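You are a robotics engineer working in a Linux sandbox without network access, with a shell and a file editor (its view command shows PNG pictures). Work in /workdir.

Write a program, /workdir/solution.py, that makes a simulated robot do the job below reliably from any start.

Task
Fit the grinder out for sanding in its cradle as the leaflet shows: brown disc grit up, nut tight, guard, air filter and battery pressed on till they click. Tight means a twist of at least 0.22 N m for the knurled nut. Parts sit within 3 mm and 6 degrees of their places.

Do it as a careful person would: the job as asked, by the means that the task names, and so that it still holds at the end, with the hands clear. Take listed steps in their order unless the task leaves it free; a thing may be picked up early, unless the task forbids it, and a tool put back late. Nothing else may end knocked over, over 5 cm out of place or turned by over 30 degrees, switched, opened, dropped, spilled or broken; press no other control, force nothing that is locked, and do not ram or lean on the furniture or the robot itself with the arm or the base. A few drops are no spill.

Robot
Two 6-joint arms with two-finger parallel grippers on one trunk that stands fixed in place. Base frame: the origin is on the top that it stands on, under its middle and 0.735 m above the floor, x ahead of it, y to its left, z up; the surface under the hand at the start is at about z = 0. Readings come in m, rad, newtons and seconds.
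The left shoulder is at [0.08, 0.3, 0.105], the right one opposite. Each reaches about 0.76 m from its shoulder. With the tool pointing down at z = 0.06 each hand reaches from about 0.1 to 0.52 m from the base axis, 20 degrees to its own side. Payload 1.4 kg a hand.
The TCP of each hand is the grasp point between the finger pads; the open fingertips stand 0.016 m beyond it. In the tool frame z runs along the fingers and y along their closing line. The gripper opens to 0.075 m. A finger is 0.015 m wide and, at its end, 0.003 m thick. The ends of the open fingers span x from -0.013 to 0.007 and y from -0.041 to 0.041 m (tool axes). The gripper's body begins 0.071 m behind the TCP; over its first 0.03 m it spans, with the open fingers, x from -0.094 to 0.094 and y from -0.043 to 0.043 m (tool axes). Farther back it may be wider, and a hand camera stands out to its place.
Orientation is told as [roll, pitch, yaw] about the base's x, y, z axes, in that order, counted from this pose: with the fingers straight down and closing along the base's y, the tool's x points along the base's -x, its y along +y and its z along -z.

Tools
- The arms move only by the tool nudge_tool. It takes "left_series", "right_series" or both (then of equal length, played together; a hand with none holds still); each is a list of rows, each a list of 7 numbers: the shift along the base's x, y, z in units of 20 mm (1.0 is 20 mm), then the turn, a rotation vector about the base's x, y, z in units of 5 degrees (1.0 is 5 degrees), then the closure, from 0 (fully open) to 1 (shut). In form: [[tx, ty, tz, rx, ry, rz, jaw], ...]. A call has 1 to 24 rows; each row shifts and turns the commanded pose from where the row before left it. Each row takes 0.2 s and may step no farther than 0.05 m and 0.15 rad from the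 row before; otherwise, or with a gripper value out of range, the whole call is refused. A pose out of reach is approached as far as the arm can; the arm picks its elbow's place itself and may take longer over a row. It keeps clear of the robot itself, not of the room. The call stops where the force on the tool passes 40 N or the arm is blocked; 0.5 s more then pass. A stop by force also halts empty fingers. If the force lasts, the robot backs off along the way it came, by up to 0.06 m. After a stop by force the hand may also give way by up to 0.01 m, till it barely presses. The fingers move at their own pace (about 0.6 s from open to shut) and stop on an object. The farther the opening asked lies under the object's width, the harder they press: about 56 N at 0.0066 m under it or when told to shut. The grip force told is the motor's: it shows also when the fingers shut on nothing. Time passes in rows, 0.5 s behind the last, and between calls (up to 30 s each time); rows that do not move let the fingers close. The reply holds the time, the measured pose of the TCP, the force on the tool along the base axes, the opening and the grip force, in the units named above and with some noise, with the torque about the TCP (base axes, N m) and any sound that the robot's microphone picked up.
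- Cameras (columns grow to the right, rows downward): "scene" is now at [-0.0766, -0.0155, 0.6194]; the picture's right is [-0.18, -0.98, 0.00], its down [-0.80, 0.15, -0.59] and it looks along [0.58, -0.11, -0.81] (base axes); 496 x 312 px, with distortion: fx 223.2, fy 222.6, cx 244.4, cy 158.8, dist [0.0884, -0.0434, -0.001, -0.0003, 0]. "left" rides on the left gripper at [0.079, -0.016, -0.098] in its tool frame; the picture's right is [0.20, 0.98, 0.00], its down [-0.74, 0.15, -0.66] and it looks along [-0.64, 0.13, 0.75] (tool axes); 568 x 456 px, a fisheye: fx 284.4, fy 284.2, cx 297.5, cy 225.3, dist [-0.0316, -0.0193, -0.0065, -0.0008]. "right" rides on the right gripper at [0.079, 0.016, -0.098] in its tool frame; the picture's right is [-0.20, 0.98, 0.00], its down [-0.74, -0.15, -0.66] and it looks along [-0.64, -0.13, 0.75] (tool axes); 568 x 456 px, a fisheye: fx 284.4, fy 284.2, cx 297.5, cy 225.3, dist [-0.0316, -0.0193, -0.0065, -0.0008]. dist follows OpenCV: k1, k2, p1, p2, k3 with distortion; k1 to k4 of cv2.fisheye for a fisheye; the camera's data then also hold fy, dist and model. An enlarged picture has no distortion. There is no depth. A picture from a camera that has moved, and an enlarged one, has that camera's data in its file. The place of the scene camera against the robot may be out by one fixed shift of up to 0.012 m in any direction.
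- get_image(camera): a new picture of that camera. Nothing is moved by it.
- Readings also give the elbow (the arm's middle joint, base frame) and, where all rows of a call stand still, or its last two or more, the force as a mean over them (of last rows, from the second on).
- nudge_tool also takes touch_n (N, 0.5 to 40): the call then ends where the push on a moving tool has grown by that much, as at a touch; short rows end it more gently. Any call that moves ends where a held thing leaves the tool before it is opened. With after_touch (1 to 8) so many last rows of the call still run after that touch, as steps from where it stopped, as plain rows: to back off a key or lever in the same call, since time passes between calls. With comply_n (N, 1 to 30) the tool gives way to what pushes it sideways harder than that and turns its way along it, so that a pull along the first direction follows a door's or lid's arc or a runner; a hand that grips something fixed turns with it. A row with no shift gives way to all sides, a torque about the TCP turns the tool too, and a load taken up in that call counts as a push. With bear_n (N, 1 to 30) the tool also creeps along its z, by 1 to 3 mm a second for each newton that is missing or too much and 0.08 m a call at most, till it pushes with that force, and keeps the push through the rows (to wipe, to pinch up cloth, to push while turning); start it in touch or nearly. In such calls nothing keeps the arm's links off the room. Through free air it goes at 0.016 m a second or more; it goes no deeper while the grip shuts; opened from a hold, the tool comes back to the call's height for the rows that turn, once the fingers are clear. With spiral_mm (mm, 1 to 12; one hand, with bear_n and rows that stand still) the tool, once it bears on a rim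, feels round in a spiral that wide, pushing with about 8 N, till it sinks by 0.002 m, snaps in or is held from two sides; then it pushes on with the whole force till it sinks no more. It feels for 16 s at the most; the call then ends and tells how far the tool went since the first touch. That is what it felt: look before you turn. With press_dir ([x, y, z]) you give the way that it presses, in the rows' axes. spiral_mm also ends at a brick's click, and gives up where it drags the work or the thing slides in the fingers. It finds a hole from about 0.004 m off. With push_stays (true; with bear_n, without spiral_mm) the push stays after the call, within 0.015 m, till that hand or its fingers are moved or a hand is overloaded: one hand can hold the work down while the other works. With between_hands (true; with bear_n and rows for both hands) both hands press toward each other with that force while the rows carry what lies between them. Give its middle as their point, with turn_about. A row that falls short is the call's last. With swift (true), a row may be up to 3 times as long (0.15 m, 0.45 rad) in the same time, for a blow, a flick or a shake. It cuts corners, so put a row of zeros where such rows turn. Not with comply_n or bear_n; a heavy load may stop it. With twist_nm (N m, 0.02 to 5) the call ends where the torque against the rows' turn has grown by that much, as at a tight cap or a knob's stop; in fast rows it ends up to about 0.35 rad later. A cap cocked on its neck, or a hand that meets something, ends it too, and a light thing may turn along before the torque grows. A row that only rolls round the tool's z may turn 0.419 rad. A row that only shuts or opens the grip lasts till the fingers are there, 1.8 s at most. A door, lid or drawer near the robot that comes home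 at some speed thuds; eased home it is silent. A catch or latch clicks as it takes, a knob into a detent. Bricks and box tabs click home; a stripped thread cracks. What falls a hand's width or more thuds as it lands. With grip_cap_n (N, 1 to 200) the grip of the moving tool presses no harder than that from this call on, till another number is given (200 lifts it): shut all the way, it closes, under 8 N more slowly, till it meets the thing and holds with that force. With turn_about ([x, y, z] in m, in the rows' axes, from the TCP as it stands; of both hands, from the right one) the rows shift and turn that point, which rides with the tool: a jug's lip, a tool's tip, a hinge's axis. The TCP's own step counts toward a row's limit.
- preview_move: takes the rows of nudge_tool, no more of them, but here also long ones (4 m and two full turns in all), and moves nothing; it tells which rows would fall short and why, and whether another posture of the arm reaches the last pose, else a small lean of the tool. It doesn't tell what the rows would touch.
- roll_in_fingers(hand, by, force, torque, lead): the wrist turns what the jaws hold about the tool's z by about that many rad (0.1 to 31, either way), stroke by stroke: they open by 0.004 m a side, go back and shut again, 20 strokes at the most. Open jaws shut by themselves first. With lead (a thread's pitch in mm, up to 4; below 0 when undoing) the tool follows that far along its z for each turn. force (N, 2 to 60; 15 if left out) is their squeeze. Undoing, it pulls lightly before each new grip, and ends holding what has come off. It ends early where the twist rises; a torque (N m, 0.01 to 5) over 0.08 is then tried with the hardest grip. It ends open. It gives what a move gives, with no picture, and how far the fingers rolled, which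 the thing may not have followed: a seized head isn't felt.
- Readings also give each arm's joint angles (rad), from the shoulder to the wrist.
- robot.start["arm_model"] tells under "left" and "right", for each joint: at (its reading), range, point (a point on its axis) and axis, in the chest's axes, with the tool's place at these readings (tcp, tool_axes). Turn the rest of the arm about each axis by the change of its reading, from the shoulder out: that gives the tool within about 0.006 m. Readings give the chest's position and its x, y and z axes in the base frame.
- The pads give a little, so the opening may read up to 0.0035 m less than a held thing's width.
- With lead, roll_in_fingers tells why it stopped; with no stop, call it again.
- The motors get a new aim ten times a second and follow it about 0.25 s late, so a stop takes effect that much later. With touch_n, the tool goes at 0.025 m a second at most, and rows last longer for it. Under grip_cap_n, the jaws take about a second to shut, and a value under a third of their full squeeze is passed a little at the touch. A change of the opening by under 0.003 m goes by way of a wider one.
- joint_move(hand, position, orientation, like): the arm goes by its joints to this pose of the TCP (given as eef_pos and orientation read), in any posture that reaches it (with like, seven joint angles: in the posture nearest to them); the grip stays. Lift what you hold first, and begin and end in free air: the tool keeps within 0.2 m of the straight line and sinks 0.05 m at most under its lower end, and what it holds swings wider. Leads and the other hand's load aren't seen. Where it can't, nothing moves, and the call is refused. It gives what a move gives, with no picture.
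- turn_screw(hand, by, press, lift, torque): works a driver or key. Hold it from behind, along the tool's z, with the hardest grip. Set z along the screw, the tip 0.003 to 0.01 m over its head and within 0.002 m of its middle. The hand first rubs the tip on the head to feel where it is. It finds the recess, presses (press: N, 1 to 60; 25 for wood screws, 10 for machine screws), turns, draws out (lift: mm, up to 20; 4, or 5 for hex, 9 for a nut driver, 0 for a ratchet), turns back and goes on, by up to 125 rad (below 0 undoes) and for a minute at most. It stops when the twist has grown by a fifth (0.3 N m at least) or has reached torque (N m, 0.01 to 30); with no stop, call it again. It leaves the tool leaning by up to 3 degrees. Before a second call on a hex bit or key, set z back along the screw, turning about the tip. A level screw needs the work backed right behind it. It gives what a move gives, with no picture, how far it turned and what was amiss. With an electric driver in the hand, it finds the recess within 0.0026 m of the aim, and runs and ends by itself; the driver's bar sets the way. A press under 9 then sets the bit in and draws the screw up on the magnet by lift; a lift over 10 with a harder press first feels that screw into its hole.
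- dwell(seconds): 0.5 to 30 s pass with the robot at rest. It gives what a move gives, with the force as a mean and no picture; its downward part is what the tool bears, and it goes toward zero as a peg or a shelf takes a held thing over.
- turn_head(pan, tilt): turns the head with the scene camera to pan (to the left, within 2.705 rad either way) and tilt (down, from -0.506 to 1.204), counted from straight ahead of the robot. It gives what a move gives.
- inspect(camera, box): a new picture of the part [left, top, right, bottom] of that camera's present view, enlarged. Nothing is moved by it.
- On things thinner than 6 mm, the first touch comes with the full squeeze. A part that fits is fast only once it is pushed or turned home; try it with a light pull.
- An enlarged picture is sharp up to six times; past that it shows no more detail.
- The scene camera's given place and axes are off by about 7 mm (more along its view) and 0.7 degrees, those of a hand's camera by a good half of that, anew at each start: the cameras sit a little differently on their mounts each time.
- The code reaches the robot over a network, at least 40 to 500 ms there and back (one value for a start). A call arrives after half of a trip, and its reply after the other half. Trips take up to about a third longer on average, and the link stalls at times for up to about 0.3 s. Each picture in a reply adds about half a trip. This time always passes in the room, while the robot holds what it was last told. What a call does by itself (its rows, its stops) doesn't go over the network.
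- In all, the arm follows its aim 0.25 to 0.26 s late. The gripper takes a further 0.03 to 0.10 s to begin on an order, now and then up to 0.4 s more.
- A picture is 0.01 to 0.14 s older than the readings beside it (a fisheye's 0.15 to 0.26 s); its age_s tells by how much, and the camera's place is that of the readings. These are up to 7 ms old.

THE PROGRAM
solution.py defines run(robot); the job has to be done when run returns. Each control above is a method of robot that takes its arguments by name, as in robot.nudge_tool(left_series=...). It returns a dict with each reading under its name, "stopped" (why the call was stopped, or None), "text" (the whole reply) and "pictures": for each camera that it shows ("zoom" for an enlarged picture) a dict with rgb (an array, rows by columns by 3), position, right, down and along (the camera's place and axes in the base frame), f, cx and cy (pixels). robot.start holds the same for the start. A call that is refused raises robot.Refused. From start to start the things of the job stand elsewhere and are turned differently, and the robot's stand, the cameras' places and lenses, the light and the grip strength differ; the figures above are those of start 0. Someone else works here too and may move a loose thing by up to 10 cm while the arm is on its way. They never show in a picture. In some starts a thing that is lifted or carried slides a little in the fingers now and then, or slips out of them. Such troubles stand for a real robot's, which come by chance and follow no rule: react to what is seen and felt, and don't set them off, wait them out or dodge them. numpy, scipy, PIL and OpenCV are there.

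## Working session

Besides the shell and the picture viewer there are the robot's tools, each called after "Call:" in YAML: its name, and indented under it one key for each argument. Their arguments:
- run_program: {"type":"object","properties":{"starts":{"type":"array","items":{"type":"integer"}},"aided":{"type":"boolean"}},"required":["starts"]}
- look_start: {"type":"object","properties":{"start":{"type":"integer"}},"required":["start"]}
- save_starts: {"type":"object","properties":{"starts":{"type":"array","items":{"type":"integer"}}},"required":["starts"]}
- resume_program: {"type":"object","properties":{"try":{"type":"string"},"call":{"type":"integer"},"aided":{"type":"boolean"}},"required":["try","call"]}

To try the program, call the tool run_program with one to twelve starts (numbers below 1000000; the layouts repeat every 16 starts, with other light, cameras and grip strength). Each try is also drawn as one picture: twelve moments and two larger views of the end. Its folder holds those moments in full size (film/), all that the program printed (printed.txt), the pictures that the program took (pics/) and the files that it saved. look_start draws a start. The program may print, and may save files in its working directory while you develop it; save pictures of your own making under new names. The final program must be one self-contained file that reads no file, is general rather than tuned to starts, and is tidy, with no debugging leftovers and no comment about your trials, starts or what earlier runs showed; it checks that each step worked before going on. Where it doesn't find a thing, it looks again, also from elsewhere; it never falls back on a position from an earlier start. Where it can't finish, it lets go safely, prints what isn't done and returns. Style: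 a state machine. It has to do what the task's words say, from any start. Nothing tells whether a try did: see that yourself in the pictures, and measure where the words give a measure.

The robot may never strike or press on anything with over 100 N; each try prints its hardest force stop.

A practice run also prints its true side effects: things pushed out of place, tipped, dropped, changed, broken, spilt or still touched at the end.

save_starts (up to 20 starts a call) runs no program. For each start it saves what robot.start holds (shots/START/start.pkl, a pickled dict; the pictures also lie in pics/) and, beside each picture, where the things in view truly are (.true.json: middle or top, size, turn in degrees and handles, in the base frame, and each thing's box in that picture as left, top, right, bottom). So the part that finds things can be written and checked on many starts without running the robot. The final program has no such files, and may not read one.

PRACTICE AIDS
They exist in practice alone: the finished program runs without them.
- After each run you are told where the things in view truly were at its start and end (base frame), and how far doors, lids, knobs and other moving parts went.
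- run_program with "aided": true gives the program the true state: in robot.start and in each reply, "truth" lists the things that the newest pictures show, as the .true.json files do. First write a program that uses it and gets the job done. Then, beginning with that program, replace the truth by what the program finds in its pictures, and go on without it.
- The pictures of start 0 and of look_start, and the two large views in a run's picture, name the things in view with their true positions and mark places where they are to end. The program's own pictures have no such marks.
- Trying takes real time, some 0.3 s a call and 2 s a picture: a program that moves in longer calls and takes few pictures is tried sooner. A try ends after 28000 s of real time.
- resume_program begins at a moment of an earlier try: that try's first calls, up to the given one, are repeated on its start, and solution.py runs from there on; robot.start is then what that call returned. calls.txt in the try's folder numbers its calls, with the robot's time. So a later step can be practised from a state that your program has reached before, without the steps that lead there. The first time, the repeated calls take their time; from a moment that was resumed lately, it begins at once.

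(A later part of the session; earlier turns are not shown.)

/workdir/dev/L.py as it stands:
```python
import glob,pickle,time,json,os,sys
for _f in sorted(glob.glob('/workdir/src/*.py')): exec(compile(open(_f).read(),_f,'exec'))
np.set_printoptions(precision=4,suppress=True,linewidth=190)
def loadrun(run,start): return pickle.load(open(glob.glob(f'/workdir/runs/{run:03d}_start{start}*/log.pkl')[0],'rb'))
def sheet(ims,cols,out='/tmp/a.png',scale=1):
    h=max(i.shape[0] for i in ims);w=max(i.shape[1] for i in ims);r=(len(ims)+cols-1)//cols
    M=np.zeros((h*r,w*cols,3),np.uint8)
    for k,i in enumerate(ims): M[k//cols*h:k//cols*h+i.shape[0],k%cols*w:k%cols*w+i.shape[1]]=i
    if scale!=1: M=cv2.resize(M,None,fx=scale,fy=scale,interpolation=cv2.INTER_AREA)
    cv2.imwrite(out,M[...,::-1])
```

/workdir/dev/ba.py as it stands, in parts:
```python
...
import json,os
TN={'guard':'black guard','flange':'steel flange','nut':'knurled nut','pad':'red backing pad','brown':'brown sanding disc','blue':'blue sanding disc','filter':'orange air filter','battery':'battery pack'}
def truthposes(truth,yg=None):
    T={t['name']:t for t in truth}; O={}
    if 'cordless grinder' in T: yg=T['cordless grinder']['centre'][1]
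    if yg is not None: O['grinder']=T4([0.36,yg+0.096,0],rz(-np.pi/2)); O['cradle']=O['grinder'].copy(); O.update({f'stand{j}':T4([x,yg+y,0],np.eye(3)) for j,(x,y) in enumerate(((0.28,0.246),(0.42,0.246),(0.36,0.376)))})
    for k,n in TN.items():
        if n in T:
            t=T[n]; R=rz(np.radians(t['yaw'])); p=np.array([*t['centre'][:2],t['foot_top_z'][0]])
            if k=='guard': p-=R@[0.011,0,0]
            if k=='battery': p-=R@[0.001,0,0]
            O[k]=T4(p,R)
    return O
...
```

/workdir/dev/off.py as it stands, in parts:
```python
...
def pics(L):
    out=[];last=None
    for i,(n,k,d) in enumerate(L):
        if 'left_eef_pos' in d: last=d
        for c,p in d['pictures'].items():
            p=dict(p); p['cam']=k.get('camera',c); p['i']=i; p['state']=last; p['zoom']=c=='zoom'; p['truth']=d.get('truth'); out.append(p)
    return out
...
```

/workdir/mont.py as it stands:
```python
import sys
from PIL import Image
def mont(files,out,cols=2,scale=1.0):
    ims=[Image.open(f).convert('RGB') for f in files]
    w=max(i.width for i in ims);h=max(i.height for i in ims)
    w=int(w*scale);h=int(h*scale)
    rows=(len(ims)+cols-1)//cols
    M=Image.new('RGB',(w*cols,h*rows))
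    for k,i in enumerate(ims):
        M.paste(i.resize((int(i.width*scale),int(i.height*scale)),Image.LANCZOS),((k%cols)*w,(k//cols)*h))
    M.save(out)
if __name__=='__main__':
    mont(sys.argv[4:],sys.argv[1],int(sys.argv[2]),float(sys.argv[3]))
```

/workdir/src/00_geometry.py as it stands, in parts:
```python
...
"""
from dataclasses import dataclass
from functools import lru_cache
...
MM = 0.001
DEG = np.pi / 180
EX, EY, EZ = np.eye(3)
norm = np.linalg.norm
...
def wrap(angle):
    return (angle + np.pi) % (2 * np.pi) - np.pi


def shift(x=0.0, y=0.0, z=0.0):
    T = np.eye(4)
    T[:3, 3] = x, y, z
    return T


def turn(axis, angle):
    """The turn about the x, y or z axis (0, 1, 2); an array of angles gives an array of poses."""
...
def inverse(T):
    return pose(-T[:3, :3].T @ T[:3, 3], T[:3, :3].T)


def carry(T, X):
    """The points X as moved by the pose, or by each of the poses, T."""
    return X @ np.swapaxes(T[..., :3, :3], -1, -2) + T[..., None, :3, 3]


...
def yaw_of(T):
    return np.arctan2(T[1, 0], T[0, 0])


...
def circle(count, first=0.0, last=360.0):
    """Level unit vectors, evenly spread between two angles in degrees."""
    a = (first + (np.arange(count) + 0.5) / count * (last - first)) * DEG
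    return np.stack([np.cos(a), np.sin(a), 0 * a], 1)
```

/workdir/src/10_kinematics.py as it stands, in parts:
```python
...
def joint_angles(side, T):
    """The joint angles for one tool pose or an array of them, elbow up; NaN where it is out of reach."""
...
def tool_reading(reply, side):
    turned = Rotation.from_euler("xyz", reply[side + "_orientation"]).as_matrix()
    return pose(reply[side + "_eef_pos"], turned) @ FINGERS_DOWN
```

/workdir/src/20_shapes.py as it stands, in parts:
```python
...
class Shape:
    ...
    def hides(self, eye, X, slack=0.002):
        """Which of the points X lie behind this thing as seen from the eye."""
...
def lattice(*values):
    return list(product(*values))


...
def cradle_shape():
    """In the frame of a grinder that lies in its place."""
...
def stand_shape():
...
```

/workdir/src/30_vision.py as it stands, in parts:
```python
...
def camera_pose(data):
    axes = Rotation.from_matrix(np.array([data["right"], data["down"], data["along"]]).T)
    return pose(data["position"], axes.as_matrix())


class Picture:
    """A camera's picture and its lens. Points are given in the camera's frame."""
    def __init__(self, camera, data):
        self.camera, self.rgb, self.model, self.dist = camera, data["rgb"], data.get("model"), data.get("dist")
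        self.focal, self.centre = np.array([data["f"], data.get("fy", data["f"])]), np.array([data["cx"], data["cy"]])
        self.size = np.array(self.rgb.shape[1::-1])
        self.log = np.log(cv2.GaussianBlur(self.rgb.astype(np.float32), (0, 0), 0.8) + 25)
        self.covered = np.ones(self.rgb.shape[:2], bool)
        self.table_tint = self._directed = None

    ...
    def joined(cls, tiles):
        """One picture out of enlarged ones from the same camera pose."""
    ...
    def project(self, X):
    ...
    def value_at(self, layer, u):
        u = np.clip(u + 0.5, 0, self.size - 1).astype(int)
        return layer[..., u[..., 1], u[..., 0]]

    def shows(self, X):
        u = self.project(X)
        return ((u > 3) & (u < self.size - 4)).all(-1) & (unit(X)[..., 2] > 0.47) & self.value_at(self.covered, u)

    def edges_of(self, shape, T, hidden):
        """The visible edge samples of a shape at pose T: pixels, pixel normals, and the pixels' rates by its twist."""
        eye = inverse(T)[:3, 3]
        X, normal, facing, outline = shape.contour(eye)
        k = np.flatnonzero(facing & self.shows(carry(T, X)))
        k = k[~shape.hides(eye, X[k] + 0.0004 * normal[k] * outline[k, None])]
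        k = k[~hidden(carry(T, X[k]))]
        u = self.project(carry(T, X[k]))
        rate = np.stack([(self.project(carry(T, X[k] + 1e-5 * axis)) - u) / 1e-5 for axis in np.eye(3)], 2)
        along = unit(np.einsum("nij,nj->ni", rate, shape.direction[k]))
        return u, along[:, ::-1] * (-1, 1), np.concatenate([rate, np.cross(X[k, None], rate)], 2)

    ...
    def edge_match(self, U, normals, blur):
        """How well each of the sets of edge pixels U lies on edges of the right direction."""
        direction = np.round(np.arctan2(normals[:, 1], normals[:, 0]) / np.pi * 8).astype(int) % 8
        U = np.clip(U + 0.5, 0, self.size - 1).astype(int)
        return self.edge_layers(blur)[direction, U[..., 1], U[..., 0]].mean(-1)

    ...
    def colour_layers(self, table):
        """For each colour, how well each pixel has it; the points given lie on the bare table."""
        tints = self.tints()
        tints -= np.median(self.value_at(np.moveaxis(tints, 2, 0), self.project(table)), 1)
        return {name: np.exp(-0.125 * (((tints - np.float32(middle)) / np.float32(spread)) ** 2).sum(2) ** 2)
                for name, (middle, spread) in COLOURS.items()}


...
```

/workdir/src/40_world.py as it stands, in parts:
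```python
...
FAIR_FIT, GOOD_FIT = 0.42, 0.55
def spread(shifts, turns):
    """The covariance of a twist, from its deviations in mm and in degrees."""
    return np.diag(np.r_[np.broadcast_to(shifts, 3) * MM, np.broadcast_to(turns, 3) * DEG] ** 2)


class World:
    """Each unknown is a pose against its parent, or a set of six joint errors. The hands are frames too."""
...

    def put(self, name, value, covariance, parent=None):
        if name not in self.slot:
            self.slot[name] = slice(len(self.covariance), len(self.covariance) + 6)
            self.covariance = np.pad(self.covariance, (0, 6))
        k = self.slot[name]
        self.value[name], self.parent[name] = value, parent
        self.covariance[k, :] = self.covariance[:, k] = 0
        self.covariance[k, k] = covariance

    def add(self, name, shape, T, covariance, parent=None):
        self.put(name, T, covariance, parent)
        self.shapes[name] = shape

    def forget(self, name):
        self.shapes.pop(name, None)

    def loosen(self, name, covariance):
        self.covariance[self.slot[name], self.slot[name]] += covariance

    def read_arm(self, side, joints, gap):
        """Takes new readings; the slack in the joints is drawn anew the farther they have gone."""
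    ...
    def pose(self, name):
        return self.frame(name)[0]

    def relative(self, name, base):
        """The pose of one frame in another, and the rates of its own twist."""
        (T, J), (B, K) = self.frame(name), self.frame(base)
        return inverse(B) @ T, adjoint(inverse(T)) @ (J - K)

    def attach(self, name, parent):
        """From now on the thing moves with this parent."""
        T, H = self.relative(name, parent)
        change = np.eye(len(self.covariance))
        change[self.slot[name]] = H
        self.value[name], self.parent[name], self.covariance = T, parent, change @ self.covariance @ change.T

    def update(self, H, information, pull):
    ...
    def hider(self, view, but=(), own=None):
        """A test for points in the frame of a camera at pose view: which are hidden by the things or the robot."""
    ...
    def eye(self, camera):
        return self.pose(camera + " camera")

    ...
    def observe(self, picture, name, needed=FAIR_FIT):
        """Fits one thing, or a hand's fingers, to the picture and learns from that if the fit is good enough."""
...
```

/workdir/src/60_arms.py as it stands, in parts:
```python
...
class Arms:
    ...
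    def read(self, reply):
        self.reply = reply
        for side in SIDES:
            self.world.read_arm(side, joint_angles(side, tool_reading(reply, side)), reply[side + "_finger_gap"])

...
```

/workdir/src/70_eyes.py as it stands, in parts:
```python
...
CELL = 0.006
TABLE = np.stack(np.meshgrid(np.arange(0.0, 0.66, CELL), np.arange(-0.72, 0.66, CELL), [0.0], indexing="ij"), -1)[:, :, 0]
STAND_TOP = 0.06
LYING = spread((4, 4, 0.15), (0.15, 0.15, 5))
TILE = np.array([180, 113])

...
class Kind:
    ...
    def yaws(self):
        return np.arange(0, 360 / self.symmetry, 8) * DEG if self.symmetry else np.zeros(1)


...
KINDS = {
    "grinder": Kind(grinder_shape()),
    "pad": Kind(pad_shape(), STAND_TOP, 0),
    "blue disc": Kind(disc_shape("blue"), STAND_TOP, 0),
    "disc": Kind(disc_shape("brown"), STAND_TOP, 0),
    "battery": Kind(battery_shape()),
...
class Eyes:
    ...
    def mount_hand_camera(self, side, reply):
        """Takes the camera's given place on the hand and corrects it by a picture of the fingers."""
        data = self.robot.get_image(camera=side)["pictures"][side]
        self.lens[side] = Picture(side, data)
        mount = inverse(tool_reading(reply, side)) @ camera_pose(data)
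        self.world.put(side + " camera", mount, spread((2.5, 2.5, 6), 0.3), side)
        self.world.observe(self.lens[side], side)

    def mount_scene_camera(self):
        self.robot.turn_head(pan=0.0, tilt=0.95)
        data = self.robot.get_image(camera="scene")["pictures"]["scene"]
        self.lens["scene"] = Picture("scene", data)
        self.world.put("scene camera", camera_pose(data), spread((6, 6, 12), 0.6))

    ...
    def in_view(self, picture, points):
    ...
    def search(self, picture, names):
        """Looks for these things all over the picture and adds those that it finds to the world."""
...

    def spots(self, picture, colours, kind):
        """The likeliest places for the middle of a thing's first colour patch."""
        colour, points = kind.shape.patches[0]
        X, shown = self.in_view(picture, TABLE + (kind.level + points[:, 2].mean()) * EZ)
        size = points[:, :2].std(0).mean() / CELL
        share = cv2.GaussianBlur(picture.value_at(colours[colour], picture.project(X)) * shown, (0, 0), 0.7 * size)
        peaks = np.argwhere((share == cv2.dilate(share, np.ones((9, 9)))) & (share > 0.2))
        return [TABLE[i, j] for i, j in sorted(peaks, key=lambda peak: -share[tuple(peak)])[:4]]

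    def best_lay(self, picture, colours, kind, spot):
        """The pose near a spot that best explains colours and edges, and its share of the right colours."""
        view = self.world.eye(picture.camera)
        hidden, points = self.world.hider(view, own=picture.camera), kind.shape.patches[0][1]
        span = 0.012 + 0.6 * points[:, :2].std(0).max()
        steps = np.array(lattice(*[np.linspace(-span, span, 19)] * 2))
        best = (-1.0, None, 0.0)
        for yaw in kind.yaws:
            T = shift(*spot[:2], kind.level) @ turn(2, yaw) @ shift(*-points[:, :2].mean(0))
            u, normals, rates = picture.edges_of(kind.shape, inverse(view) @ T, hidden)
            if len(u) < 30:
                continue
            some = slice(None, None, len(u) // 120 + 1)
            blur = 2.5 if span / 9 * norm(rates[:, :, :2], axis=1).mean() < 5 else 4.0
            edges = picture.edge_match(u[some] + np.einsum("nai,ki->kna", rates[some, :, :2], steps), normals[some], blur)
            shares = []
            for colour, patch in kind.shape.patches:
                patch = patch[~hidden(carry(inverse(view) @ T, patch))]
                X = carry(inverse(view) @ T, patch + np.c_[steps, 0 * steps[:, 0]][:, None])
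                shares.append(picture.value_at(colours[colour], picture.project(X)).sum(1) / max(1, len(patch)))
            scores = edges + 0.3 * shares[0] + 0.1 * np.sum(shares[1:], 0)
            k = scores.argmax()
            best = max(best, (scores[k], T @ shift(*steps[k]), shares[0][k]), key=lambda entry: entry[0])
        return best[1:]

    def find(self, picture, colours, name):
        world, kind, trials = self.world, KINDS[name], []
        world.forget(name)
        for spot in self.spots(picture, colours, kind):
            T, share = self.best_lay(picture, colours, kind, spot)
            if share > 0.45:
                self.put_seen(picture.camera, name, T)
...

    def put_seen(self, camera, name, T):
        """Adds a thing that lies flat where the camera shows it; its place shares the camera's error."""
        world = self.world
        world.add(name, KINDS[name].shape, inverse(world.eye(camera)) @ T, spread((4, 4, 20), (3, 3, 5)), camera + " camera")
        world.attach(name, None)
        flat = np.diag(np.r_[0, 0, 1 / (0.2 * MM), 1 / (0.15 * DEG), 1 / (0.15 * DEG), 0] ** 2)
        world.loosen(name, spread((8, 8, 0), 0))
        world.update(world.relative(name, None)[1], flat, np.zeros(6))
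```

```bash
cd /workdir; python3 mont.py /tmp/a.png 2 1.3 runs/002_start0/pics/00[1-8]_zoom.png
```

```text
(no output)
```

View /tmp/a.png

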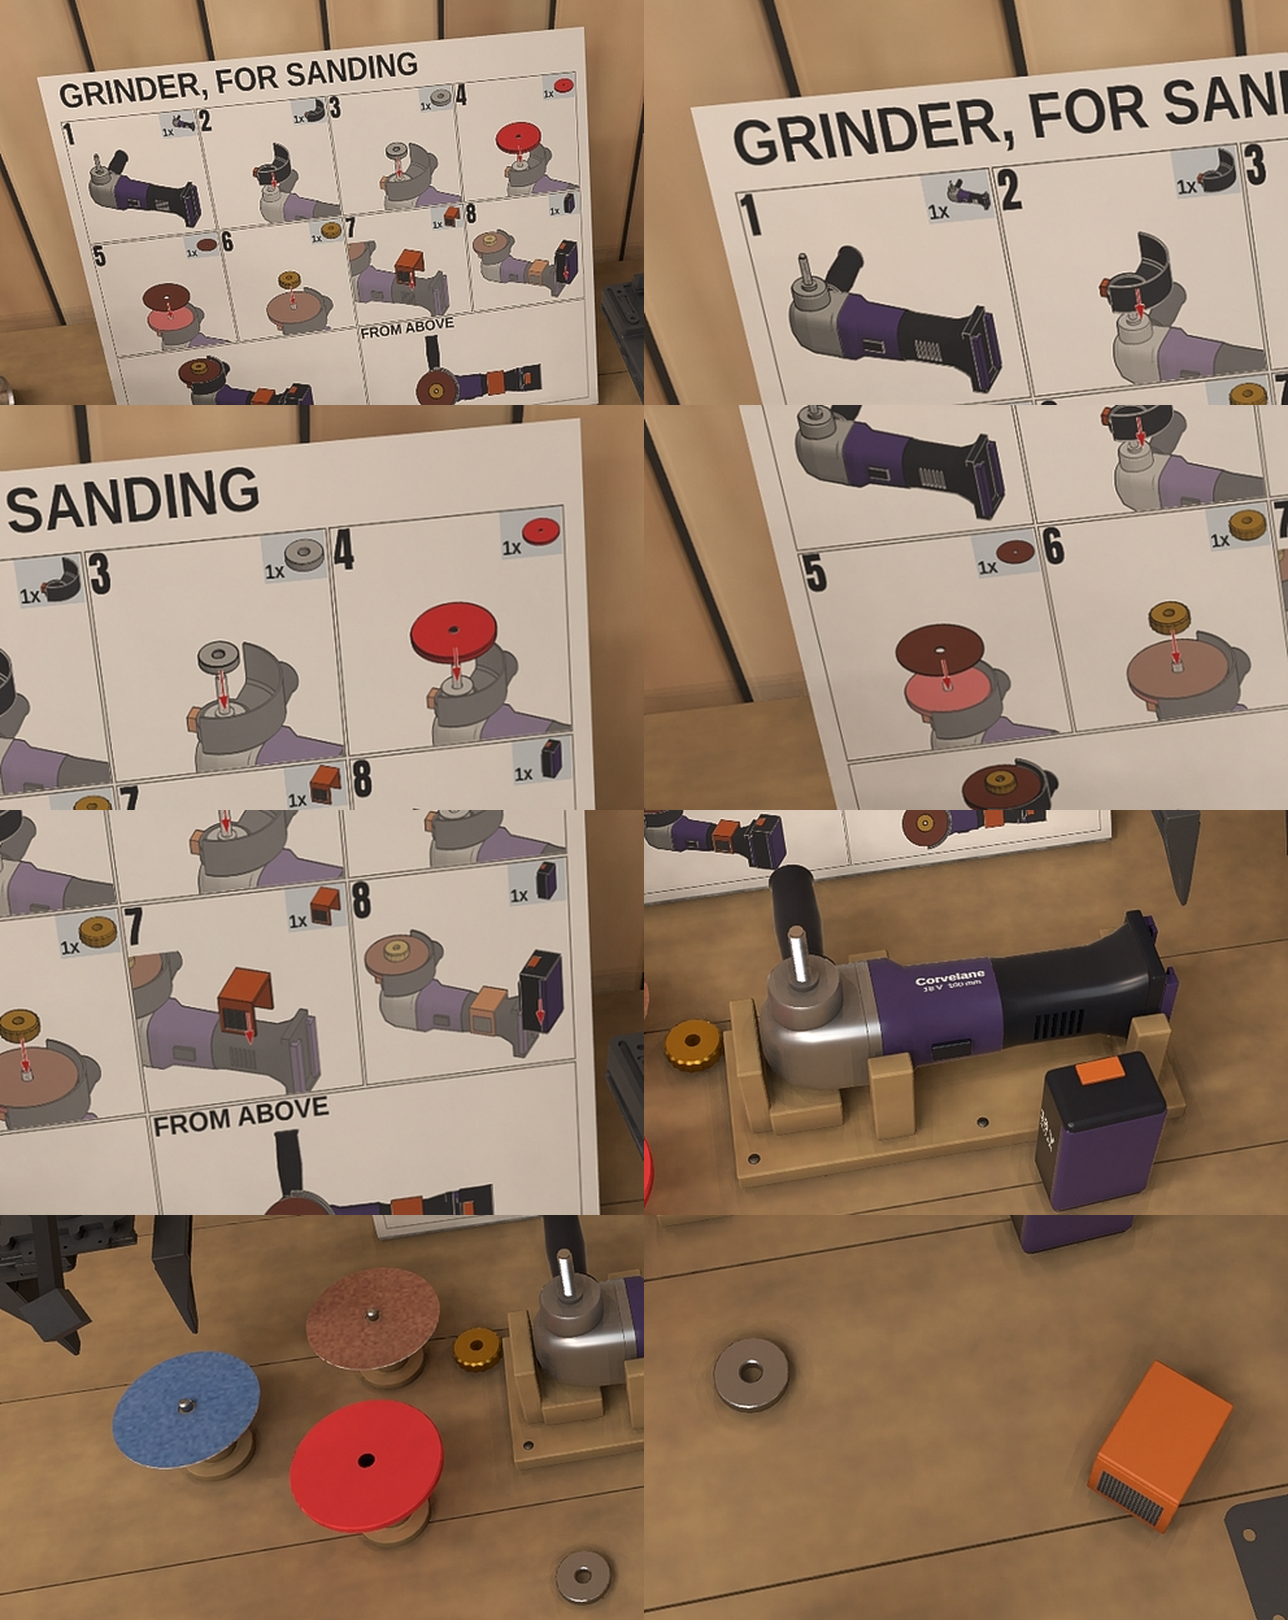

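```bash
cd /workdir; cat > dev/D.py <<'E'
exec(open('/workdir/dev/L.py').read())
TN={'guard':'black guard','flange':'steel flange','nut':'knurled nut','pad':'red backing pad','disc':'brown sanding disc','blue disc':'blue sanding disc','filter':'orange air filter','battery':'battery pack'}
def survey(s):
    L=loadrun(7 if s<24 else 8,s); tr={}
    for n,k,d in L:
        for t in d.get('truth') or []: tr[t['name']]=t
    W=World(); last=[d for n,k,d in L if 'left_eef_pos' in d][-1]
    for h in SIDES: W.read_arm(h,joint_angles(h,tool_reading(last,h)),last[h+'_finger_gap'])
    Z=[d['pictures']['zoom'] for n,k,d in L if n=='inspect']; pic=Picture.joined([Picture('scene',z) for z in Z])
    W.put('scene camera',camera_pose(Z[0]),spread((6,6,12),0.6))
    return W,pic,tr
def true_pose(tr,k):
    t=tr[TN[k]]; return shift(*t['centre'][:2],t['foot_top_z'][0])@turn(2,t['yaw']*DEG)@shift({'guard':-.0095,'battery':-.002}.get(k,0))
E
cat > /tmp/b.py <<'E'
exec(open('/workdir/dev/D.py').read())
ims=[]
for s in (16,17,18,20,21,22):
    W,pic,tr=survey(s); E=Eyes(None,W)
    E.search(pic,[k for k in KINDS if k!='flange'])
    X,shown=E.in_view(pic,TABLE[::3,::3]); col=pic.colour_layers(X[shown])
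    kind=KINDS['flange']; print(s,tr['steel flange']['centre'])
    for spot in E.spots(pic,col,kind):
        T,share=E.best_lay(pic,col,kind,spot)
        if T is None: print('  ',spot,None); continue
        E.put_seen('scene','flange',T); fit=W.fit(pic,'flange')[0]; W.forget('flange')
        print('  ',spot,T[:2,3],round(share,2),round(fit.quality,2),fit.count)
    ims+= [pic.rgb,np.dstack([col['grey']*255]*3).astype(np.uint8)]
sheet(ims[:4],2,scale=0.55)
E
python3 /tmp/b.py
```

```text
16 [0.204, 0.011, 0.004]
   [0.06 0.63 0.  ] [0.0677 0.63  ] 0.97 0.21 110
   [0.    0.576 0.   ] [-0.0172  0.576 ] 0.91 0.18 95
   [0.036 0.312 0.   ] [0.0437 0.3024] 0.7 0.5 108
   [0.042 0.216 0.   ] [0.0439 0.2198] 0.86 0.26 106
17 [0.276, 0.173, 0.004]
   [0.03  0.312 0.   ] [0.0377 0.2967] 0.67 0.44 109
   [0.036 0.21  0.   ] [0.0379 0.2157] 0.86 0.27 106
   [0.072 0.21  0.   ] [0.0739 0.2157] 0.86 0.3 107
   [0.534 0.018 0.   ] [0.5417 0.0333] 0.82 0.37 60
18 [0.266, -0.083, 0.004]
   [0.036 0.204 0.   ] [0.0417 0.2097] 0.84 0.24 105
   [0.036 0.3   0.   ] [0.0417 0.2923] 0.71 0.48 108
   [0.072 0.204 0.   ] [0.0758 0.2097] 0.85 0.28 106
   [ 0.042 -0.312  0.   ] [ 0.0458 -0.3082] 0.73 0.33 108
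20 [0.266, 0.071, 0.004]
   [0.036 0.312 0.   ] [0.0437 0.3005] 0.73 0.48 109
   [0.078 0.21  0.   ] [0.0799 0.2157] 0.85 0.3 106
   [0.258 0.072 0.   ] [0.2695 0.0701] 0.99 0.77 109
   [0.042 0.21  0.   ] [0.0439 0.2157] 0.85 0.29 105
21 [0.274, 0.01, 0.004]
   [0.042 0.306 0.   ] [0.0477 0.2964] 0.73 0.5 108
   [0.042 0.24  0.   ] [0.0477 0.2419] 0.77 0.23 107
   [0.048 0.204 0.   ] [0.0499 0.2117] 0.83 0.27 105
   [ 0.042 -0.312  0.   ] [ 0.0458 -0.3101] 0.68 0.33 108
22 [0.082, 0.124, 0.004]
   [0.036 0.21  0.   ] [0.036  0.2157] 0.82 0.26 105
   [0.03  0.312 0.   ] [0.0377 0.3005] 0.66 0.45 109
   [0.072 0.21  0.   ] [0.072  0.2157] 0.84 0.33 106
   [0.03  0.246 0.   ] [0.0338 0.246 ] 0.8 0.29 107
```

View /tmp/a.png

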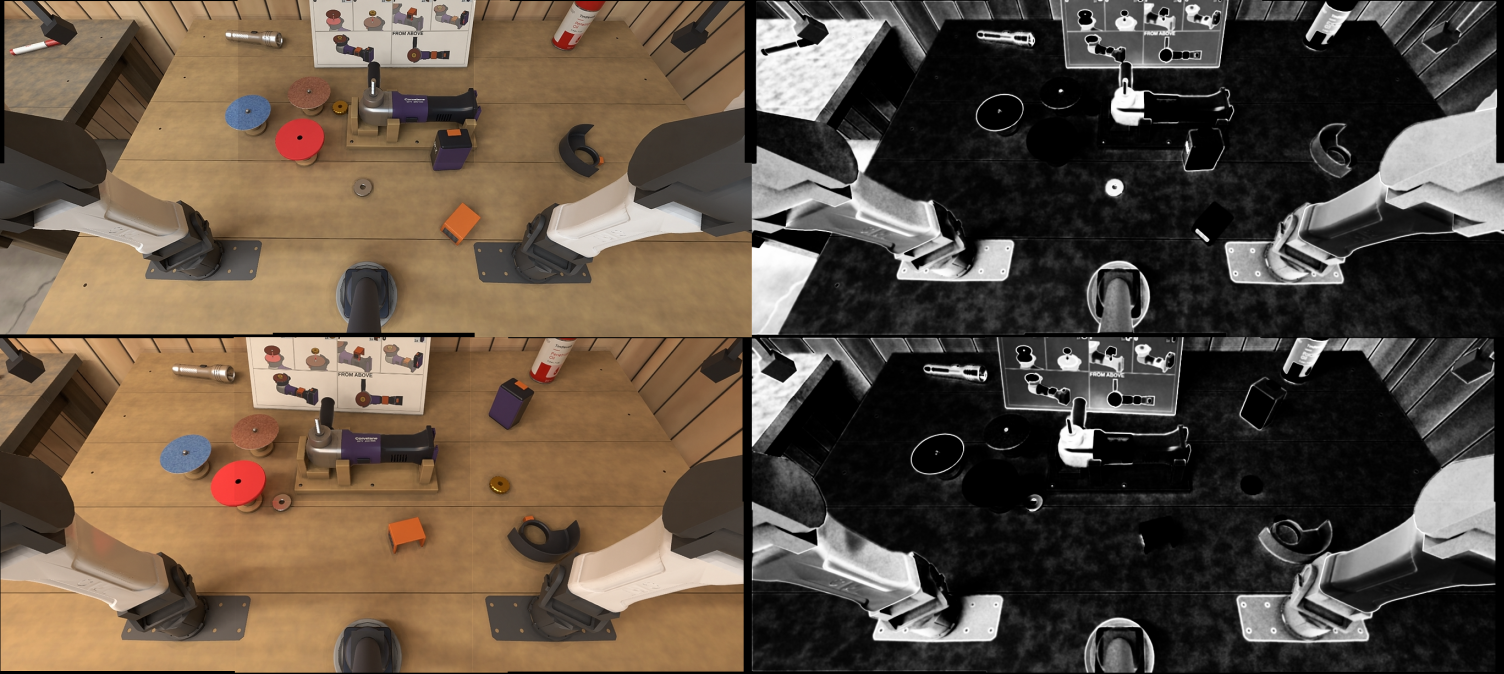

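```bash
cd /workdir; python3 - <<'E'
s=open('src/70_eyes.py').read()
a=s.index('    def spots(self'); b=s.index('    def put_seen(')
new='''    def spots(self, picture, colours, kind):
        """The likeliest places for the middle of a thing's first colour patch: those that stand out in that colour."""
        colour, points = kind.shape.patches[0]
        X, shown = self.in_view(picture, TABLE + (kind.level + points[:, 2].mean()) * EZ)
        size = points[:, :2].std(0).mean() / CELL
        share = picture.value_at(colours[colour], picture.project(X)) * (shown & BENCH)
        share = cv2.GaussianBlur(share, (0, 0), 0.7 * size) - cv2.GaussianBlur(share, (0, 0), 2.5 * size)
        peaks = np.argwhere((share == cv2.dilate(share, np.ones((9, 9)))) & (share > 0.1))
        return [TABLE[i, j] for i, j in sorted(peaks, key=lambda peak: -share[tuple(peak)])[:5]]

    @staticmethod
    def colour_shares(picture, colours, shape, T, hidden, steps):
        """For each colour patch of a shape at pose T in the camera's frame and each shift, the share that shows."""
        shares = []
        for colour, patch in shape.patches:
            patch = patch[~hidden(carry(T, patch))]
            X = carry(T, patch + steps[:, None])
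            shares.append(picture.value_at(colours[colour], picture.project(X)).sum(1) / max(1, len(patch)))
        return np.array(shares)

    def lays(self, picture, colours, kind, spot):
        """The few poses near a spot that best explain colours and edges."""
        view = self.world.eye(picture.camera)
        hidden, points = self.world.hider(view, own=picture.camera), kind.shape.patches[0][1]
        span = 0.012 + 0.6 * points[:, :2].std(0).max()
        steps = np.array(lattice(*[np.linspace(-span, span, 19)] * 2, [0.0]))
        scores, poses = np.zeros(len(kind.yaws)), [None] * len(kind.yaws)
        for k, yaw in enumerate(kind.yaws):
            T = shift(*spot[:2], kind.level) @ turn(2, yaw) @ shift(*-points[:, :2].mean(0))
            u, normals, rates = picture.edges_of(kind.shape, inverse(view) @ T, hidden, most=120)
            if len(u) < 25:
                continue
            blur = 2.5 if span / 9 * norm(rates[:, :, :2], axis=1).mean() < 5 else 4.0
            edges = picture.edge_match(u + np.einsum("nai,ki->kna", rates[:, :, :3], steps), normals, blur)
            shares = self.colour_shares(picture, colours, kind.shape, inverse(view) @ T, hidden, steps)
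            score = np.where(shares[0] > 0.3, edges + 0.3 * shares[0] + 0.15 * shares[1:].sum(0), 0)
            scores[k], poses[k] = score.max(), T @ shift(*steps[score.argmax()])
        peaks = (scores >= np.max([np.roll(scores, k) for k in (-2, -1, 1, 2)], 0)) & (scores > 0.75 * scores.max())
        return [poses[k] for k in np.argsort(-scores) if peaks[k]][:3]

    def rate(self, picture, colours, name, T):
        """How well the thing fits the picture from this pose on; zero if it does not."""
        world, shape = copy.deepcopy(self.world), KINDS[name].shape
        world.put_seen(picture.camera, name, shape, T)
        fit = world.observe(picture, name)
        T = world.relative(name, picture.camera + " camera")[0]
        whole = picture.edges_of(shape, T, lambda X: np.zeros(len(X), bool))[0]
        hidden = world.hider(world.eye(picture.camera), (name,), picture.camera)
        shares = self.colour_shares(picture, colours, shape, T, hidden, np.zeros((1, 3)))[:, 0]
        if fit.quality < GOOD_FIT or fit.count < 0.45 * len(whole) or shares[0] < 0.3:
            return 0.0
        return fit.quality + 0.3 * shares.mean()

    def find(self, picture, colours, name):
        world, kind, best = self.world, KINDS[name], (0.0, None)
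        world.forget(name)
        for spot in self.spots(picture, colours, kind):
            if best[0] < SURE_FIND:
                rated = [(self.rate(picture, colours, name, T), T) for T in self.lays(picture, colours, kind, spot)]
                best = max([best, *rated], key=lambda pair: pair[0])
        if not best[0]:
            return
        world.put_seen(picture.camera, name, kind.shape, best[1])
        world.observe(picture, name)
        if name == "grinder":
            world.loosen(name, spread((0, 0, 0.2), (0.7, 0.2, 0)))
            world.add("cradle", cradle_shape(), np.eye(4), spread((6, 1.5, 0.3), (0.5, 0.3, 0.6)), name)
            world.observe(picture, "cradle")
            world.attach("cradle", None)
        elif kind.level:
            world.add(name + " stand", stand_shape(), shift(z=-kind.level), spread((1, 1, 0.1), 0.1), name)
            world.attach(name + " stand", None)


'''
s=s[:a]+new
s=s.replace('''STAND_TOP = 0.06
LYING = spread((4, 4, 0.15), (0.15, 0.15, 5))
''','''BENCH = (TABLE[..., 0] > 0.11) | (np.abs(np.abs(TABLE[..., 1]) - 0.3) > 0.11)
STAND_TOP = 0.06
SURE_FIND = 0.88
''').replace("np.arange(0, 360 / self.symmetry, 8)","np.arange(0, 360 / self.symmetry, 10)")
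open('src/70_eyes.py','w').write(s)
s=open('src/40_world.py').read()
s=s.replace('''    def forget(self, name):''','''    def put_seen(self, camera, name, shape, T):
        """Adds a thing that lies at rest where the camera shows it; its place shares the camera's error."""
        self.add(name, shape, inverse(self.eye(camera)) @ T, spread((8, 8, 20), 5), camera + " camera")
        self.attach(name, None)
        self.rest(name, T)

    def rest(self, name, T):
        """Takes in that the thing has the height and the lean of pose T."""
        now, H = self.relative(name, None)
        H = np.kron(np.eye(2), now[:3, :3]) @ H
        flat = np.diag(np.r_[0, 0, 1 / (0.2 * MM), 1 / (0.15 * DEG), 1 / (0.15 * DEG), 0] ** 2)
        lean = np.cross(now[:3, :3] @ T[2, :3], EZ)
        self.update(H, flat, flat @ np.r_[T[:3, 3] - now[:3, 3], lean])

    def forget(self, name):''')
s=s.replace('''    def put(self, name, value, covariance, parent=None):''','''    def copy(self):
        twin = copy.copy(self)
        twin.__dict__ = {name: value.copy() for name, value in vars(self).items()}
        return twin

    def put(self, name, value, covariance, parent=None):''')
open('src/40_world.py','w').write(s)
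s=open('src/70_eyes.py').read().replace("copy.deepcopy(self.world)","self.world.copy()"); open('src/70_eyes.py','w').write(s)
s=open('src/00_geometry.py').read().replace('from dataclasses import dataclass','import copy\nfrom dataclasses import dataclass'); open('src/00_geometry.py','w').write(s)
s=open('src/30_vision.py').read()
s=s.replace("def edges_of(self, shape, T, hidden):","def edges_of(self, shape, T, hidden, most=2000):")
s=s.replace('''        k = k[~shape.hides(eye''','''        k = k[::len(k) // (2 * most) + 1]
        k = k[~shape.hides(eye''')
s=s.replace("self.table_tint = self._directed = None","self._directed = None")
open('src/30_vision.py','w').write(s)
E
cat > /tmp/h.py <<'E'
exec(open('/workdir/dev/D.py').read())
for s in map(int,sys.argv[1:]):
    W,pic,tr=survey(s)
    E=Eyes(None,W); t0=time.time(); E.search(pic,KINDS); out=[]
    for k,n in TN.items():
        if k not in W.shapes: out.append(k+':MISSING'); continue
        T=true_pose(tr,k)
        e=(W.pose(k)[:3,3]-T[:3,3])*1000; sy=KINDS[k].symmetry
        out.append(f'{k[:4]} {e[0]:.0f},{e[1]:.0f}'+(f',{wrap((yaw_of(W.pose(k))-yaw_of(T))*sy)/sy/DEG:.0f}d' if sy else ''))
    l=W.pose('leaflet'); t=tr.get('leaflet')
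    print(s,round(time.time()-t0,1),(W.pose('grinder')[:2,3]*1000).round(),round(yaw_of(W.pose('grinder'))/DEG,1),'|'.join(out),'leaf',(l[:2,3]*1000).round(),round(yaw_of(l)/DEG),round(W.shapes['leaflet'].high[1]*2000),t and (round(t['centre'][0]*1000-96),t['centre'][1],t['yaw']+90))
E
export OMP_NUM_THREADS=1; python3 /tmp/h.py 16 17 18 19 20 21 22 23 > /tmp/o1 & python3 /tmp/h.py 24 25 26 27 28 29 30 31 > /tmp/o2; wait; cat /tmp/o1 /tmp/o2
```

```text
16 10.6 [359.  -8.] -90.4 guar -4,-1,-1d|flan -2,3|nut -0,1|pad 0,3|disc -0,2|blue 1,2|filt -3,2,-1d|batt -2,1,-1d leaf [594. -66.] 0 466 (564, -0.058, 1.0)
17 10.5 [356.  90.] -89.9 guar -1,-3,-0d|flange:MISSING|nut -4,-2|pad -4,-0|disc -5,-0|blue -4,-0|filt -4,-1,0d|batt -2,-1,-0d leaf [550.  82.] -3 479 (535, 0.068, -4.0)
18 7.6 [359.  86.] -89.4 guar 3,-5,0d|flan 0,-5|nut -1,-4|pad -3,-4|disc -3,-3|blue -3,-3|filt -0,-4,1d|batt 4,-2,1d leaf [582. -30.] 6 307 (540, 0.059, 5.0)
19 11.1 [360.  89.] -89.9 guar -1,-4,0d|flange:MISSING|nut:MISSING|pad -1,0|disc -1,-0|blue -0,-0|filt -1,-0,0d|batt 3,-4,0d leaf [582. 111.] 0 460 (570, 0.095, -1.0)
20 6.3 [364.  92.] -89.6 guar 2,-0,0d|flan 3,2|nut 6,0|pad 3,2|disc 2,3|blue 2,2|filt 6,0,0d|batt 9,0,153d leaf [539. -15.] -5 318 (529, 0.035, -5.0)
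21 4.8 [366.  82.] -90.2 guar 4,-12,0d|flan 5,-7|nut 5,-7|pad 7,-6|disc 6,-7|blue 8,-7|filt 7,-6,-1d|batt 6,-8,0d leaf [561. -23.] -3 473 (535, -0.026, -1.0)
22 9.1 [352.  87.] -90.2 guar -11,-5,-0d|flan -8,-1|nut -9,-3|pad -7,-2|disc -8,-3|blue -6,-2|filt -7,-2,-0d|battery:MISSING leaf [567. -73.] 6 322 (543, 0.017, 7.0)
23 6.9 [363.  97.] -89.3 guar 7,1,1d|flange:MISSING|nut 4,7|pad 2,6|disc 1,7|blue 1,7|filt 5,5,-0d|batt 8,4,-0d leaf [558.  12.] 0 466 (551, -0.002, 0.0)
24 9.1 [367.  82.] -89.7 guar 10,-9,0d|flan 6,-8|nut:MISSING|pad 6,-7|disc 5,-7|blue 6,-7|filt 8,-9,-0d|batt 9,-9,1d leaf [570. -24.] 0 454 (565, -0.019, 1.0)
25 9.6 [365.  93.] -89.6 guar 5,0,0d|flange:MISSING|nut 7,2|pad 4,3|disc 4,4|blue 4,4|filt 7,2,0d|batt 6,3,-0d leaf [581. -25.] -2 472 (550, -0.03, -3.0)
26 7.6 [354. 200.] -89.6 guar -3,9,1d|flan -6,9|nut:MISSING|pad -6,10|disc -7,10|blue -6,11|filt -4,9,0d|batt -5,10,-1d leaf [546.   9.] 0 460 (547, 0.0, 1.0)
27 7.5 [360. 139.] -89.8 guar 0,-5,-0d|flan -0,-1|nut -0,-0|pad -0,0|disc -1,-0|blue -0,0|filt 1,-2,-0d|batt 8,-11,176d leaf [554.  19.] -1 466 (539, 0.014, -2.0)
28 6.1 [363.  99.] -90.0 guar 4,6,0d|flan 2,9|nut 3,8|pad 3,9|disc 2,9|blue 3,10|filt 2,7,0d|batt 2,7,-0d leaf [570. -48.] 0 466 (562, -0.048, 1.0)
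29 5.3 [354.  81.] -89.9 guar -6,-8,-0d|flan -7,-9|nut -6,-11|pad -6,-8|disc -7,-8|blue -6,-8|filt -6,-10,-1d|batt -4,-9,0d leaf [563. -27.] 4 288 (550, 0.069, 5.0)
30 8.1 [ 363. -113.] -89.6 guard:MISSING|flan -1,3|nut 8,-0|pad 1,3|disc 0,4|blue -1,4|filt 4,1,1d|batt 9,3,2d leaf [ 556. -227.] -2 464 None
31 10.1 [ 365. -115.] -90.0 guard:MISSING|flan 4,-1|nut 6,-2|pad 4,-1|disc 3,0|blue 3,-0|filt 6,-3,0d|batt 10,-9,-177d leaf [ 559. -290.] -6 462 (542, -0.282, -6.0)
```

```bash
cd /workdir; cat >> dev/D.py <<'E'
def overlay(W,pic,names,im=None,col=(0,255,0)):
    im=pic.rgb.copy() if im is None else im
    for n in names:
        T=W.relative(n,pic.camera+' camera')[0]
        u=pic.edges_of(W.shape(n),T,W.hider(W.eye(pic.camera),(n,),pic.camera))[0]
        for p in u: cv2.circle(im,tuple(int(round(v*16)) for v in p),12,col,-1,cv2.LINE_AA,4)
    return im
def crop(W,pic,im,X,r=70,k=3):
    u=pic.project(carry(inverse(W.eye(pic.camera)),np.array([X])))[0].astype(int)
    return cv2.resize(np.pad(im,((r,r),(r,r),(0,0)))[u[1]:u[1]+2*r,u[0]:u[0]+2*r],None,fx=k,fy=k,interpolation=cv2.INTER_CUBIC)
E
cat > /tmp/b.py <<'E'
exec(open('/workdir/dev/D.py').read())
ims=[]
for s,name in ((17,'flange'),(23,'flange'),(20,'battery'),(22,'battery'),(27,'battery'),(31,'battery')):
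    W,pic,tr=survey(s); E=Eyes(None,W)
    E.search(pic,[k for k in KINDS if k!=name])
    X,shown=E.in_view(pic,TABLE[::3,::3]); col=pic.colour_layers(X[shown])
    kind=KINDS[name]; print(s,tr[TN[name]]['centre'],tr[TN[name]]['yaw'])
    for spot in E.spots(pic,col,kind):
        for T in E.lays(pic,col,kind,spot): print('  ',spot,T[:2,3],round(yaw_of(T)/DEG),round(E.rate(pic,col,name,T),2))
    T=true_pose(tr,name); T[:2,3]+=(W.pose('pad')-true_pose(tr,'pad'))[:2,3]; print('  true',E.rate(pic,col,name,T))
    W.put_seen('scene',name,kind.shape,T); f=W.observe(pic,name); print('  ',f.quality,f.count)
    ims+=[crop(W,pic,overlay(W,pic,[name]),T[:3,3]+[0,0,.04*(name=='battery')]),crop(W,pic,np.dstack([col[kind.shape.patches[0][0]]*255,col['orange']*255,col['purple']*255]).astype(np.uint8),T[:3,3]+[0,0,.04*(name=='battery')])]
sheet(ims,4)
E
python3 /tmp/b.py
```

```text
17 [0.276, 0.173, 0.004] 78.0
   [0.534 0.066 0.   ] [0.5474 0.066 ] 0 0.0
   [0.654 0.396 0.   ] [0.6617 0.3788] 0 0.0
   [ 0.522 -0.132  0.   ] [ 0.5316 -0.1243] 0 0.0
   [0.534 0.132 0.   ] [0.5187 0.1243] 0 0.0
   [ 0.522 -0.09   0.   ] [ 0.5335 -0.0747] 0 0.0
  true 0.0
   0.7832516763129989 109
23 [0.346, 0.186, 0.004] -5.0
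   [ 0.33  -0.636  0.   ] [ 0.3128 -0.6322] 0 0.0
   [0.552 0.084 0.   ] [0.5673 0.0859] 0 0.0
   [0.552 0.156 0.   ] [0.5635 0.1426] 0 0.0
   [0.552 0.048 0.   ] [0.5692 0.0308] 0 0.0
   [ 0.552 -0.042  0.   ] [ 0.5673 -0.0477] 0 0.0
  true 0.9236294867111228
   0.7656825573755286 111
20 [0.418, -0.188, 0.05] -3.0
   [ 0.    -0.012  0.   ] [ 0.0013 -0.0192] 100 0.0
   [ 0.    -0.012  0.   ] [ 0.0158 -0.0092] -170 0.0
   [ 0.    -0.012  0.   ] [0.0006 0.0014] -80 0.0
   [ 0.138 -0.102  0.   ] [ 0.1294 -0.0901] -150 0.0
   [ 0.138 -0.102  0.   ] [ 0.1322 -0.1099] 170 0.0
   [ 0.138 -0.102  0.   ] [ 0.1233 -0.129 ] 120 0.0
   [ 0.39  -0.186  0.   ] [ 0.4137 -0.1828] 150 0.0
   [ 0.39  -0.186  0.   ] [ 0.4182 -0.1866] 110 0.0
   [ 0.39  -0.186  0.   ] [ 0.4161 -0.1891] -100 0.0
   [ 0.372 -0.72   0.   ] [ 0.3671 -0.7262] -150 0.0
   [ 0.372 -0.72   0.   ] [ 0.3456 -0.7156] 110 0.0
   [ 0.372 -0.72   0.   ] [ 0.3492 -0.7128] 20 0.0
   [0.528 0.108 0.   ] [0.5024 0.114 ] -100 0.0
   [0.528 0.108 0.   ] [0.5024 0.1113] 130 0.0
   [0.528 0.108 0.   ] [0.4984 0.1212] -150 0.0
  true 1.0349920567241644
   0.7795724745956397 243
22 [0.472, -0.26, 0.05] -13.0
   [ 0.    -0.012  0.   ] [-0.0117 -0.0164] 90 0.0
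   [ 0.    -0.012  0.   ] [-0.0117 -0.0047] -90 0.0
   [ 0.    -0.012  0.   ] [-0.0335 -0.012 ] 0 0.0
   [ 0.42  -0.246  0.   ] [ 0.452  -0.2577] 150 0.0
   [ 0.324 -0.408  0.   ] [ 0.3133 -0.3686] -40 0.0
   [ 0.324 -0.408  0.   ] [ 0.3123 -0.389 ] 90 0.0
   [ 0.324 -0.408  0.   ] [ 0.3263 -0.3757] 140 0.0
   [0.516 0.066 0.   ] [0.4934 0.0893] 80 0.0
   [0.516 0.066 0.   ] [0.4914 0.0777] -100 0.0
   [0.516 0.066 0.   ] [0.4912 0.0874] -20 0.0
   [ 0.51 -0.3   0.  ] [ 0.4949 -0.2766] 170 0.75
   [ 0.51 -0.3   0.  ] [ 0.4881 -0.274 ] -40 0.0
   [ 0.51 -0.3   0.  ] [ 0.4922 -0.2835] 80 0.0
  true 1.0633296556073266
   0.7924761063653071 250
27 [0.476, -0.143, 0.05] -49.0
   [ 0.    -0.012  0.   ] [-0.0014 -0.0003] 0 0.0
   [ 0.    -0.012  0.   ] [-0.0029 -0.0164] 90 0.0
   [ 0.    -0.012  0.   ] [-0.0051  0.0004] -80 0.68
   [ 0.228 -0.294  0.   ] [ 0.2066 -0.2976] 80 0.0
   [ 0.228 -0.294  0.   ] [ 0.2269 -0.3037] -160 0.0
   [ 0.228 -0.294  0.   ] [ 0.2149 -0.3057] 0 0.0
   [ 0.174 -0.27   0.   ] [ 0.1572 -0.2981] 80 0.0
   [ 0.174 -0.27   0.   ] [ 0.1812 -0.2814] -70 0.0
   [ 0.174 -0.27   0.   ] [ 0.1873 -0.295 ] 130 0.0
   [ 0.444 -0.126  0.   ] [ 0.4635 -0.1413] 170 0.0
   [ 0.444 -0.126  0.   ] [ 0.465  -0.1418] -130 0.0
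   [ 0.444 -0.126  0.   ] [ 0.4715 -0.1315] 130 0.78
   [0.528 0.084 0.   ] [0.5615 0.1103] 180 0.0
   [0.528 0.084 0.   ] [0.4904 0.104 ] 10 0.0
   [0.528 0.084 0.   ] [0.4999 0.0923] -80 0.0
  true 1.018388792509031
   0.7343054559173103 250
31 [0.434, -0.576, 0.05] -59.0
   [ 0.    -0.018  0.   ] [-0.0029 -0.0224] 90 0.0
   [ 0.    -0.018  0.   ] [ 0.0131 -0.0063] 180 0.0
   [ 0.    -0.018  0.   ] [-0.0029 -0.002 ] -90 0.0
   [ 0.396 -0.534  0.   ] [ 0.4198 -0.5578] 130 0.0
   [ 0.396 -0.534  0.   ] [ 0.418  -0.5516] -150 0.0
   [ 0.396 -0.534  0.   ] [ 0.414  -0.5532] 40 0.0
   [ 0.534 -0.198  0.   ] [ 0.5138 -0.1767] -110 0.0
   [ 0.534 -0.198  0.   ] [ 0.5136 -0.1749] -170 0.0
   [ 0.534 -0.198  0.   ] [ 0.5144 -0.1766] -30 0.0
   [0.066 0.564 0.   ] [0.0937 0.5552] 180 0.0
   [0.066 0.564 0.   ] [0.0962 0.5579] -70 0.0
   [0.066 0.564 0.   ] [0.0864 0.5409] 10 0.0
   [0.264 0.438 0.   ] [0.2467 0.469 ] -80 0.0
   [0.264 0.438 0.   ] [0.246  0.4572] -140 0.0
   [0.264 0.438 0.   ] [0.2498 0.4757] -110 0.0
  true 0.9388717318492381
   0.6549022699313609 222
```

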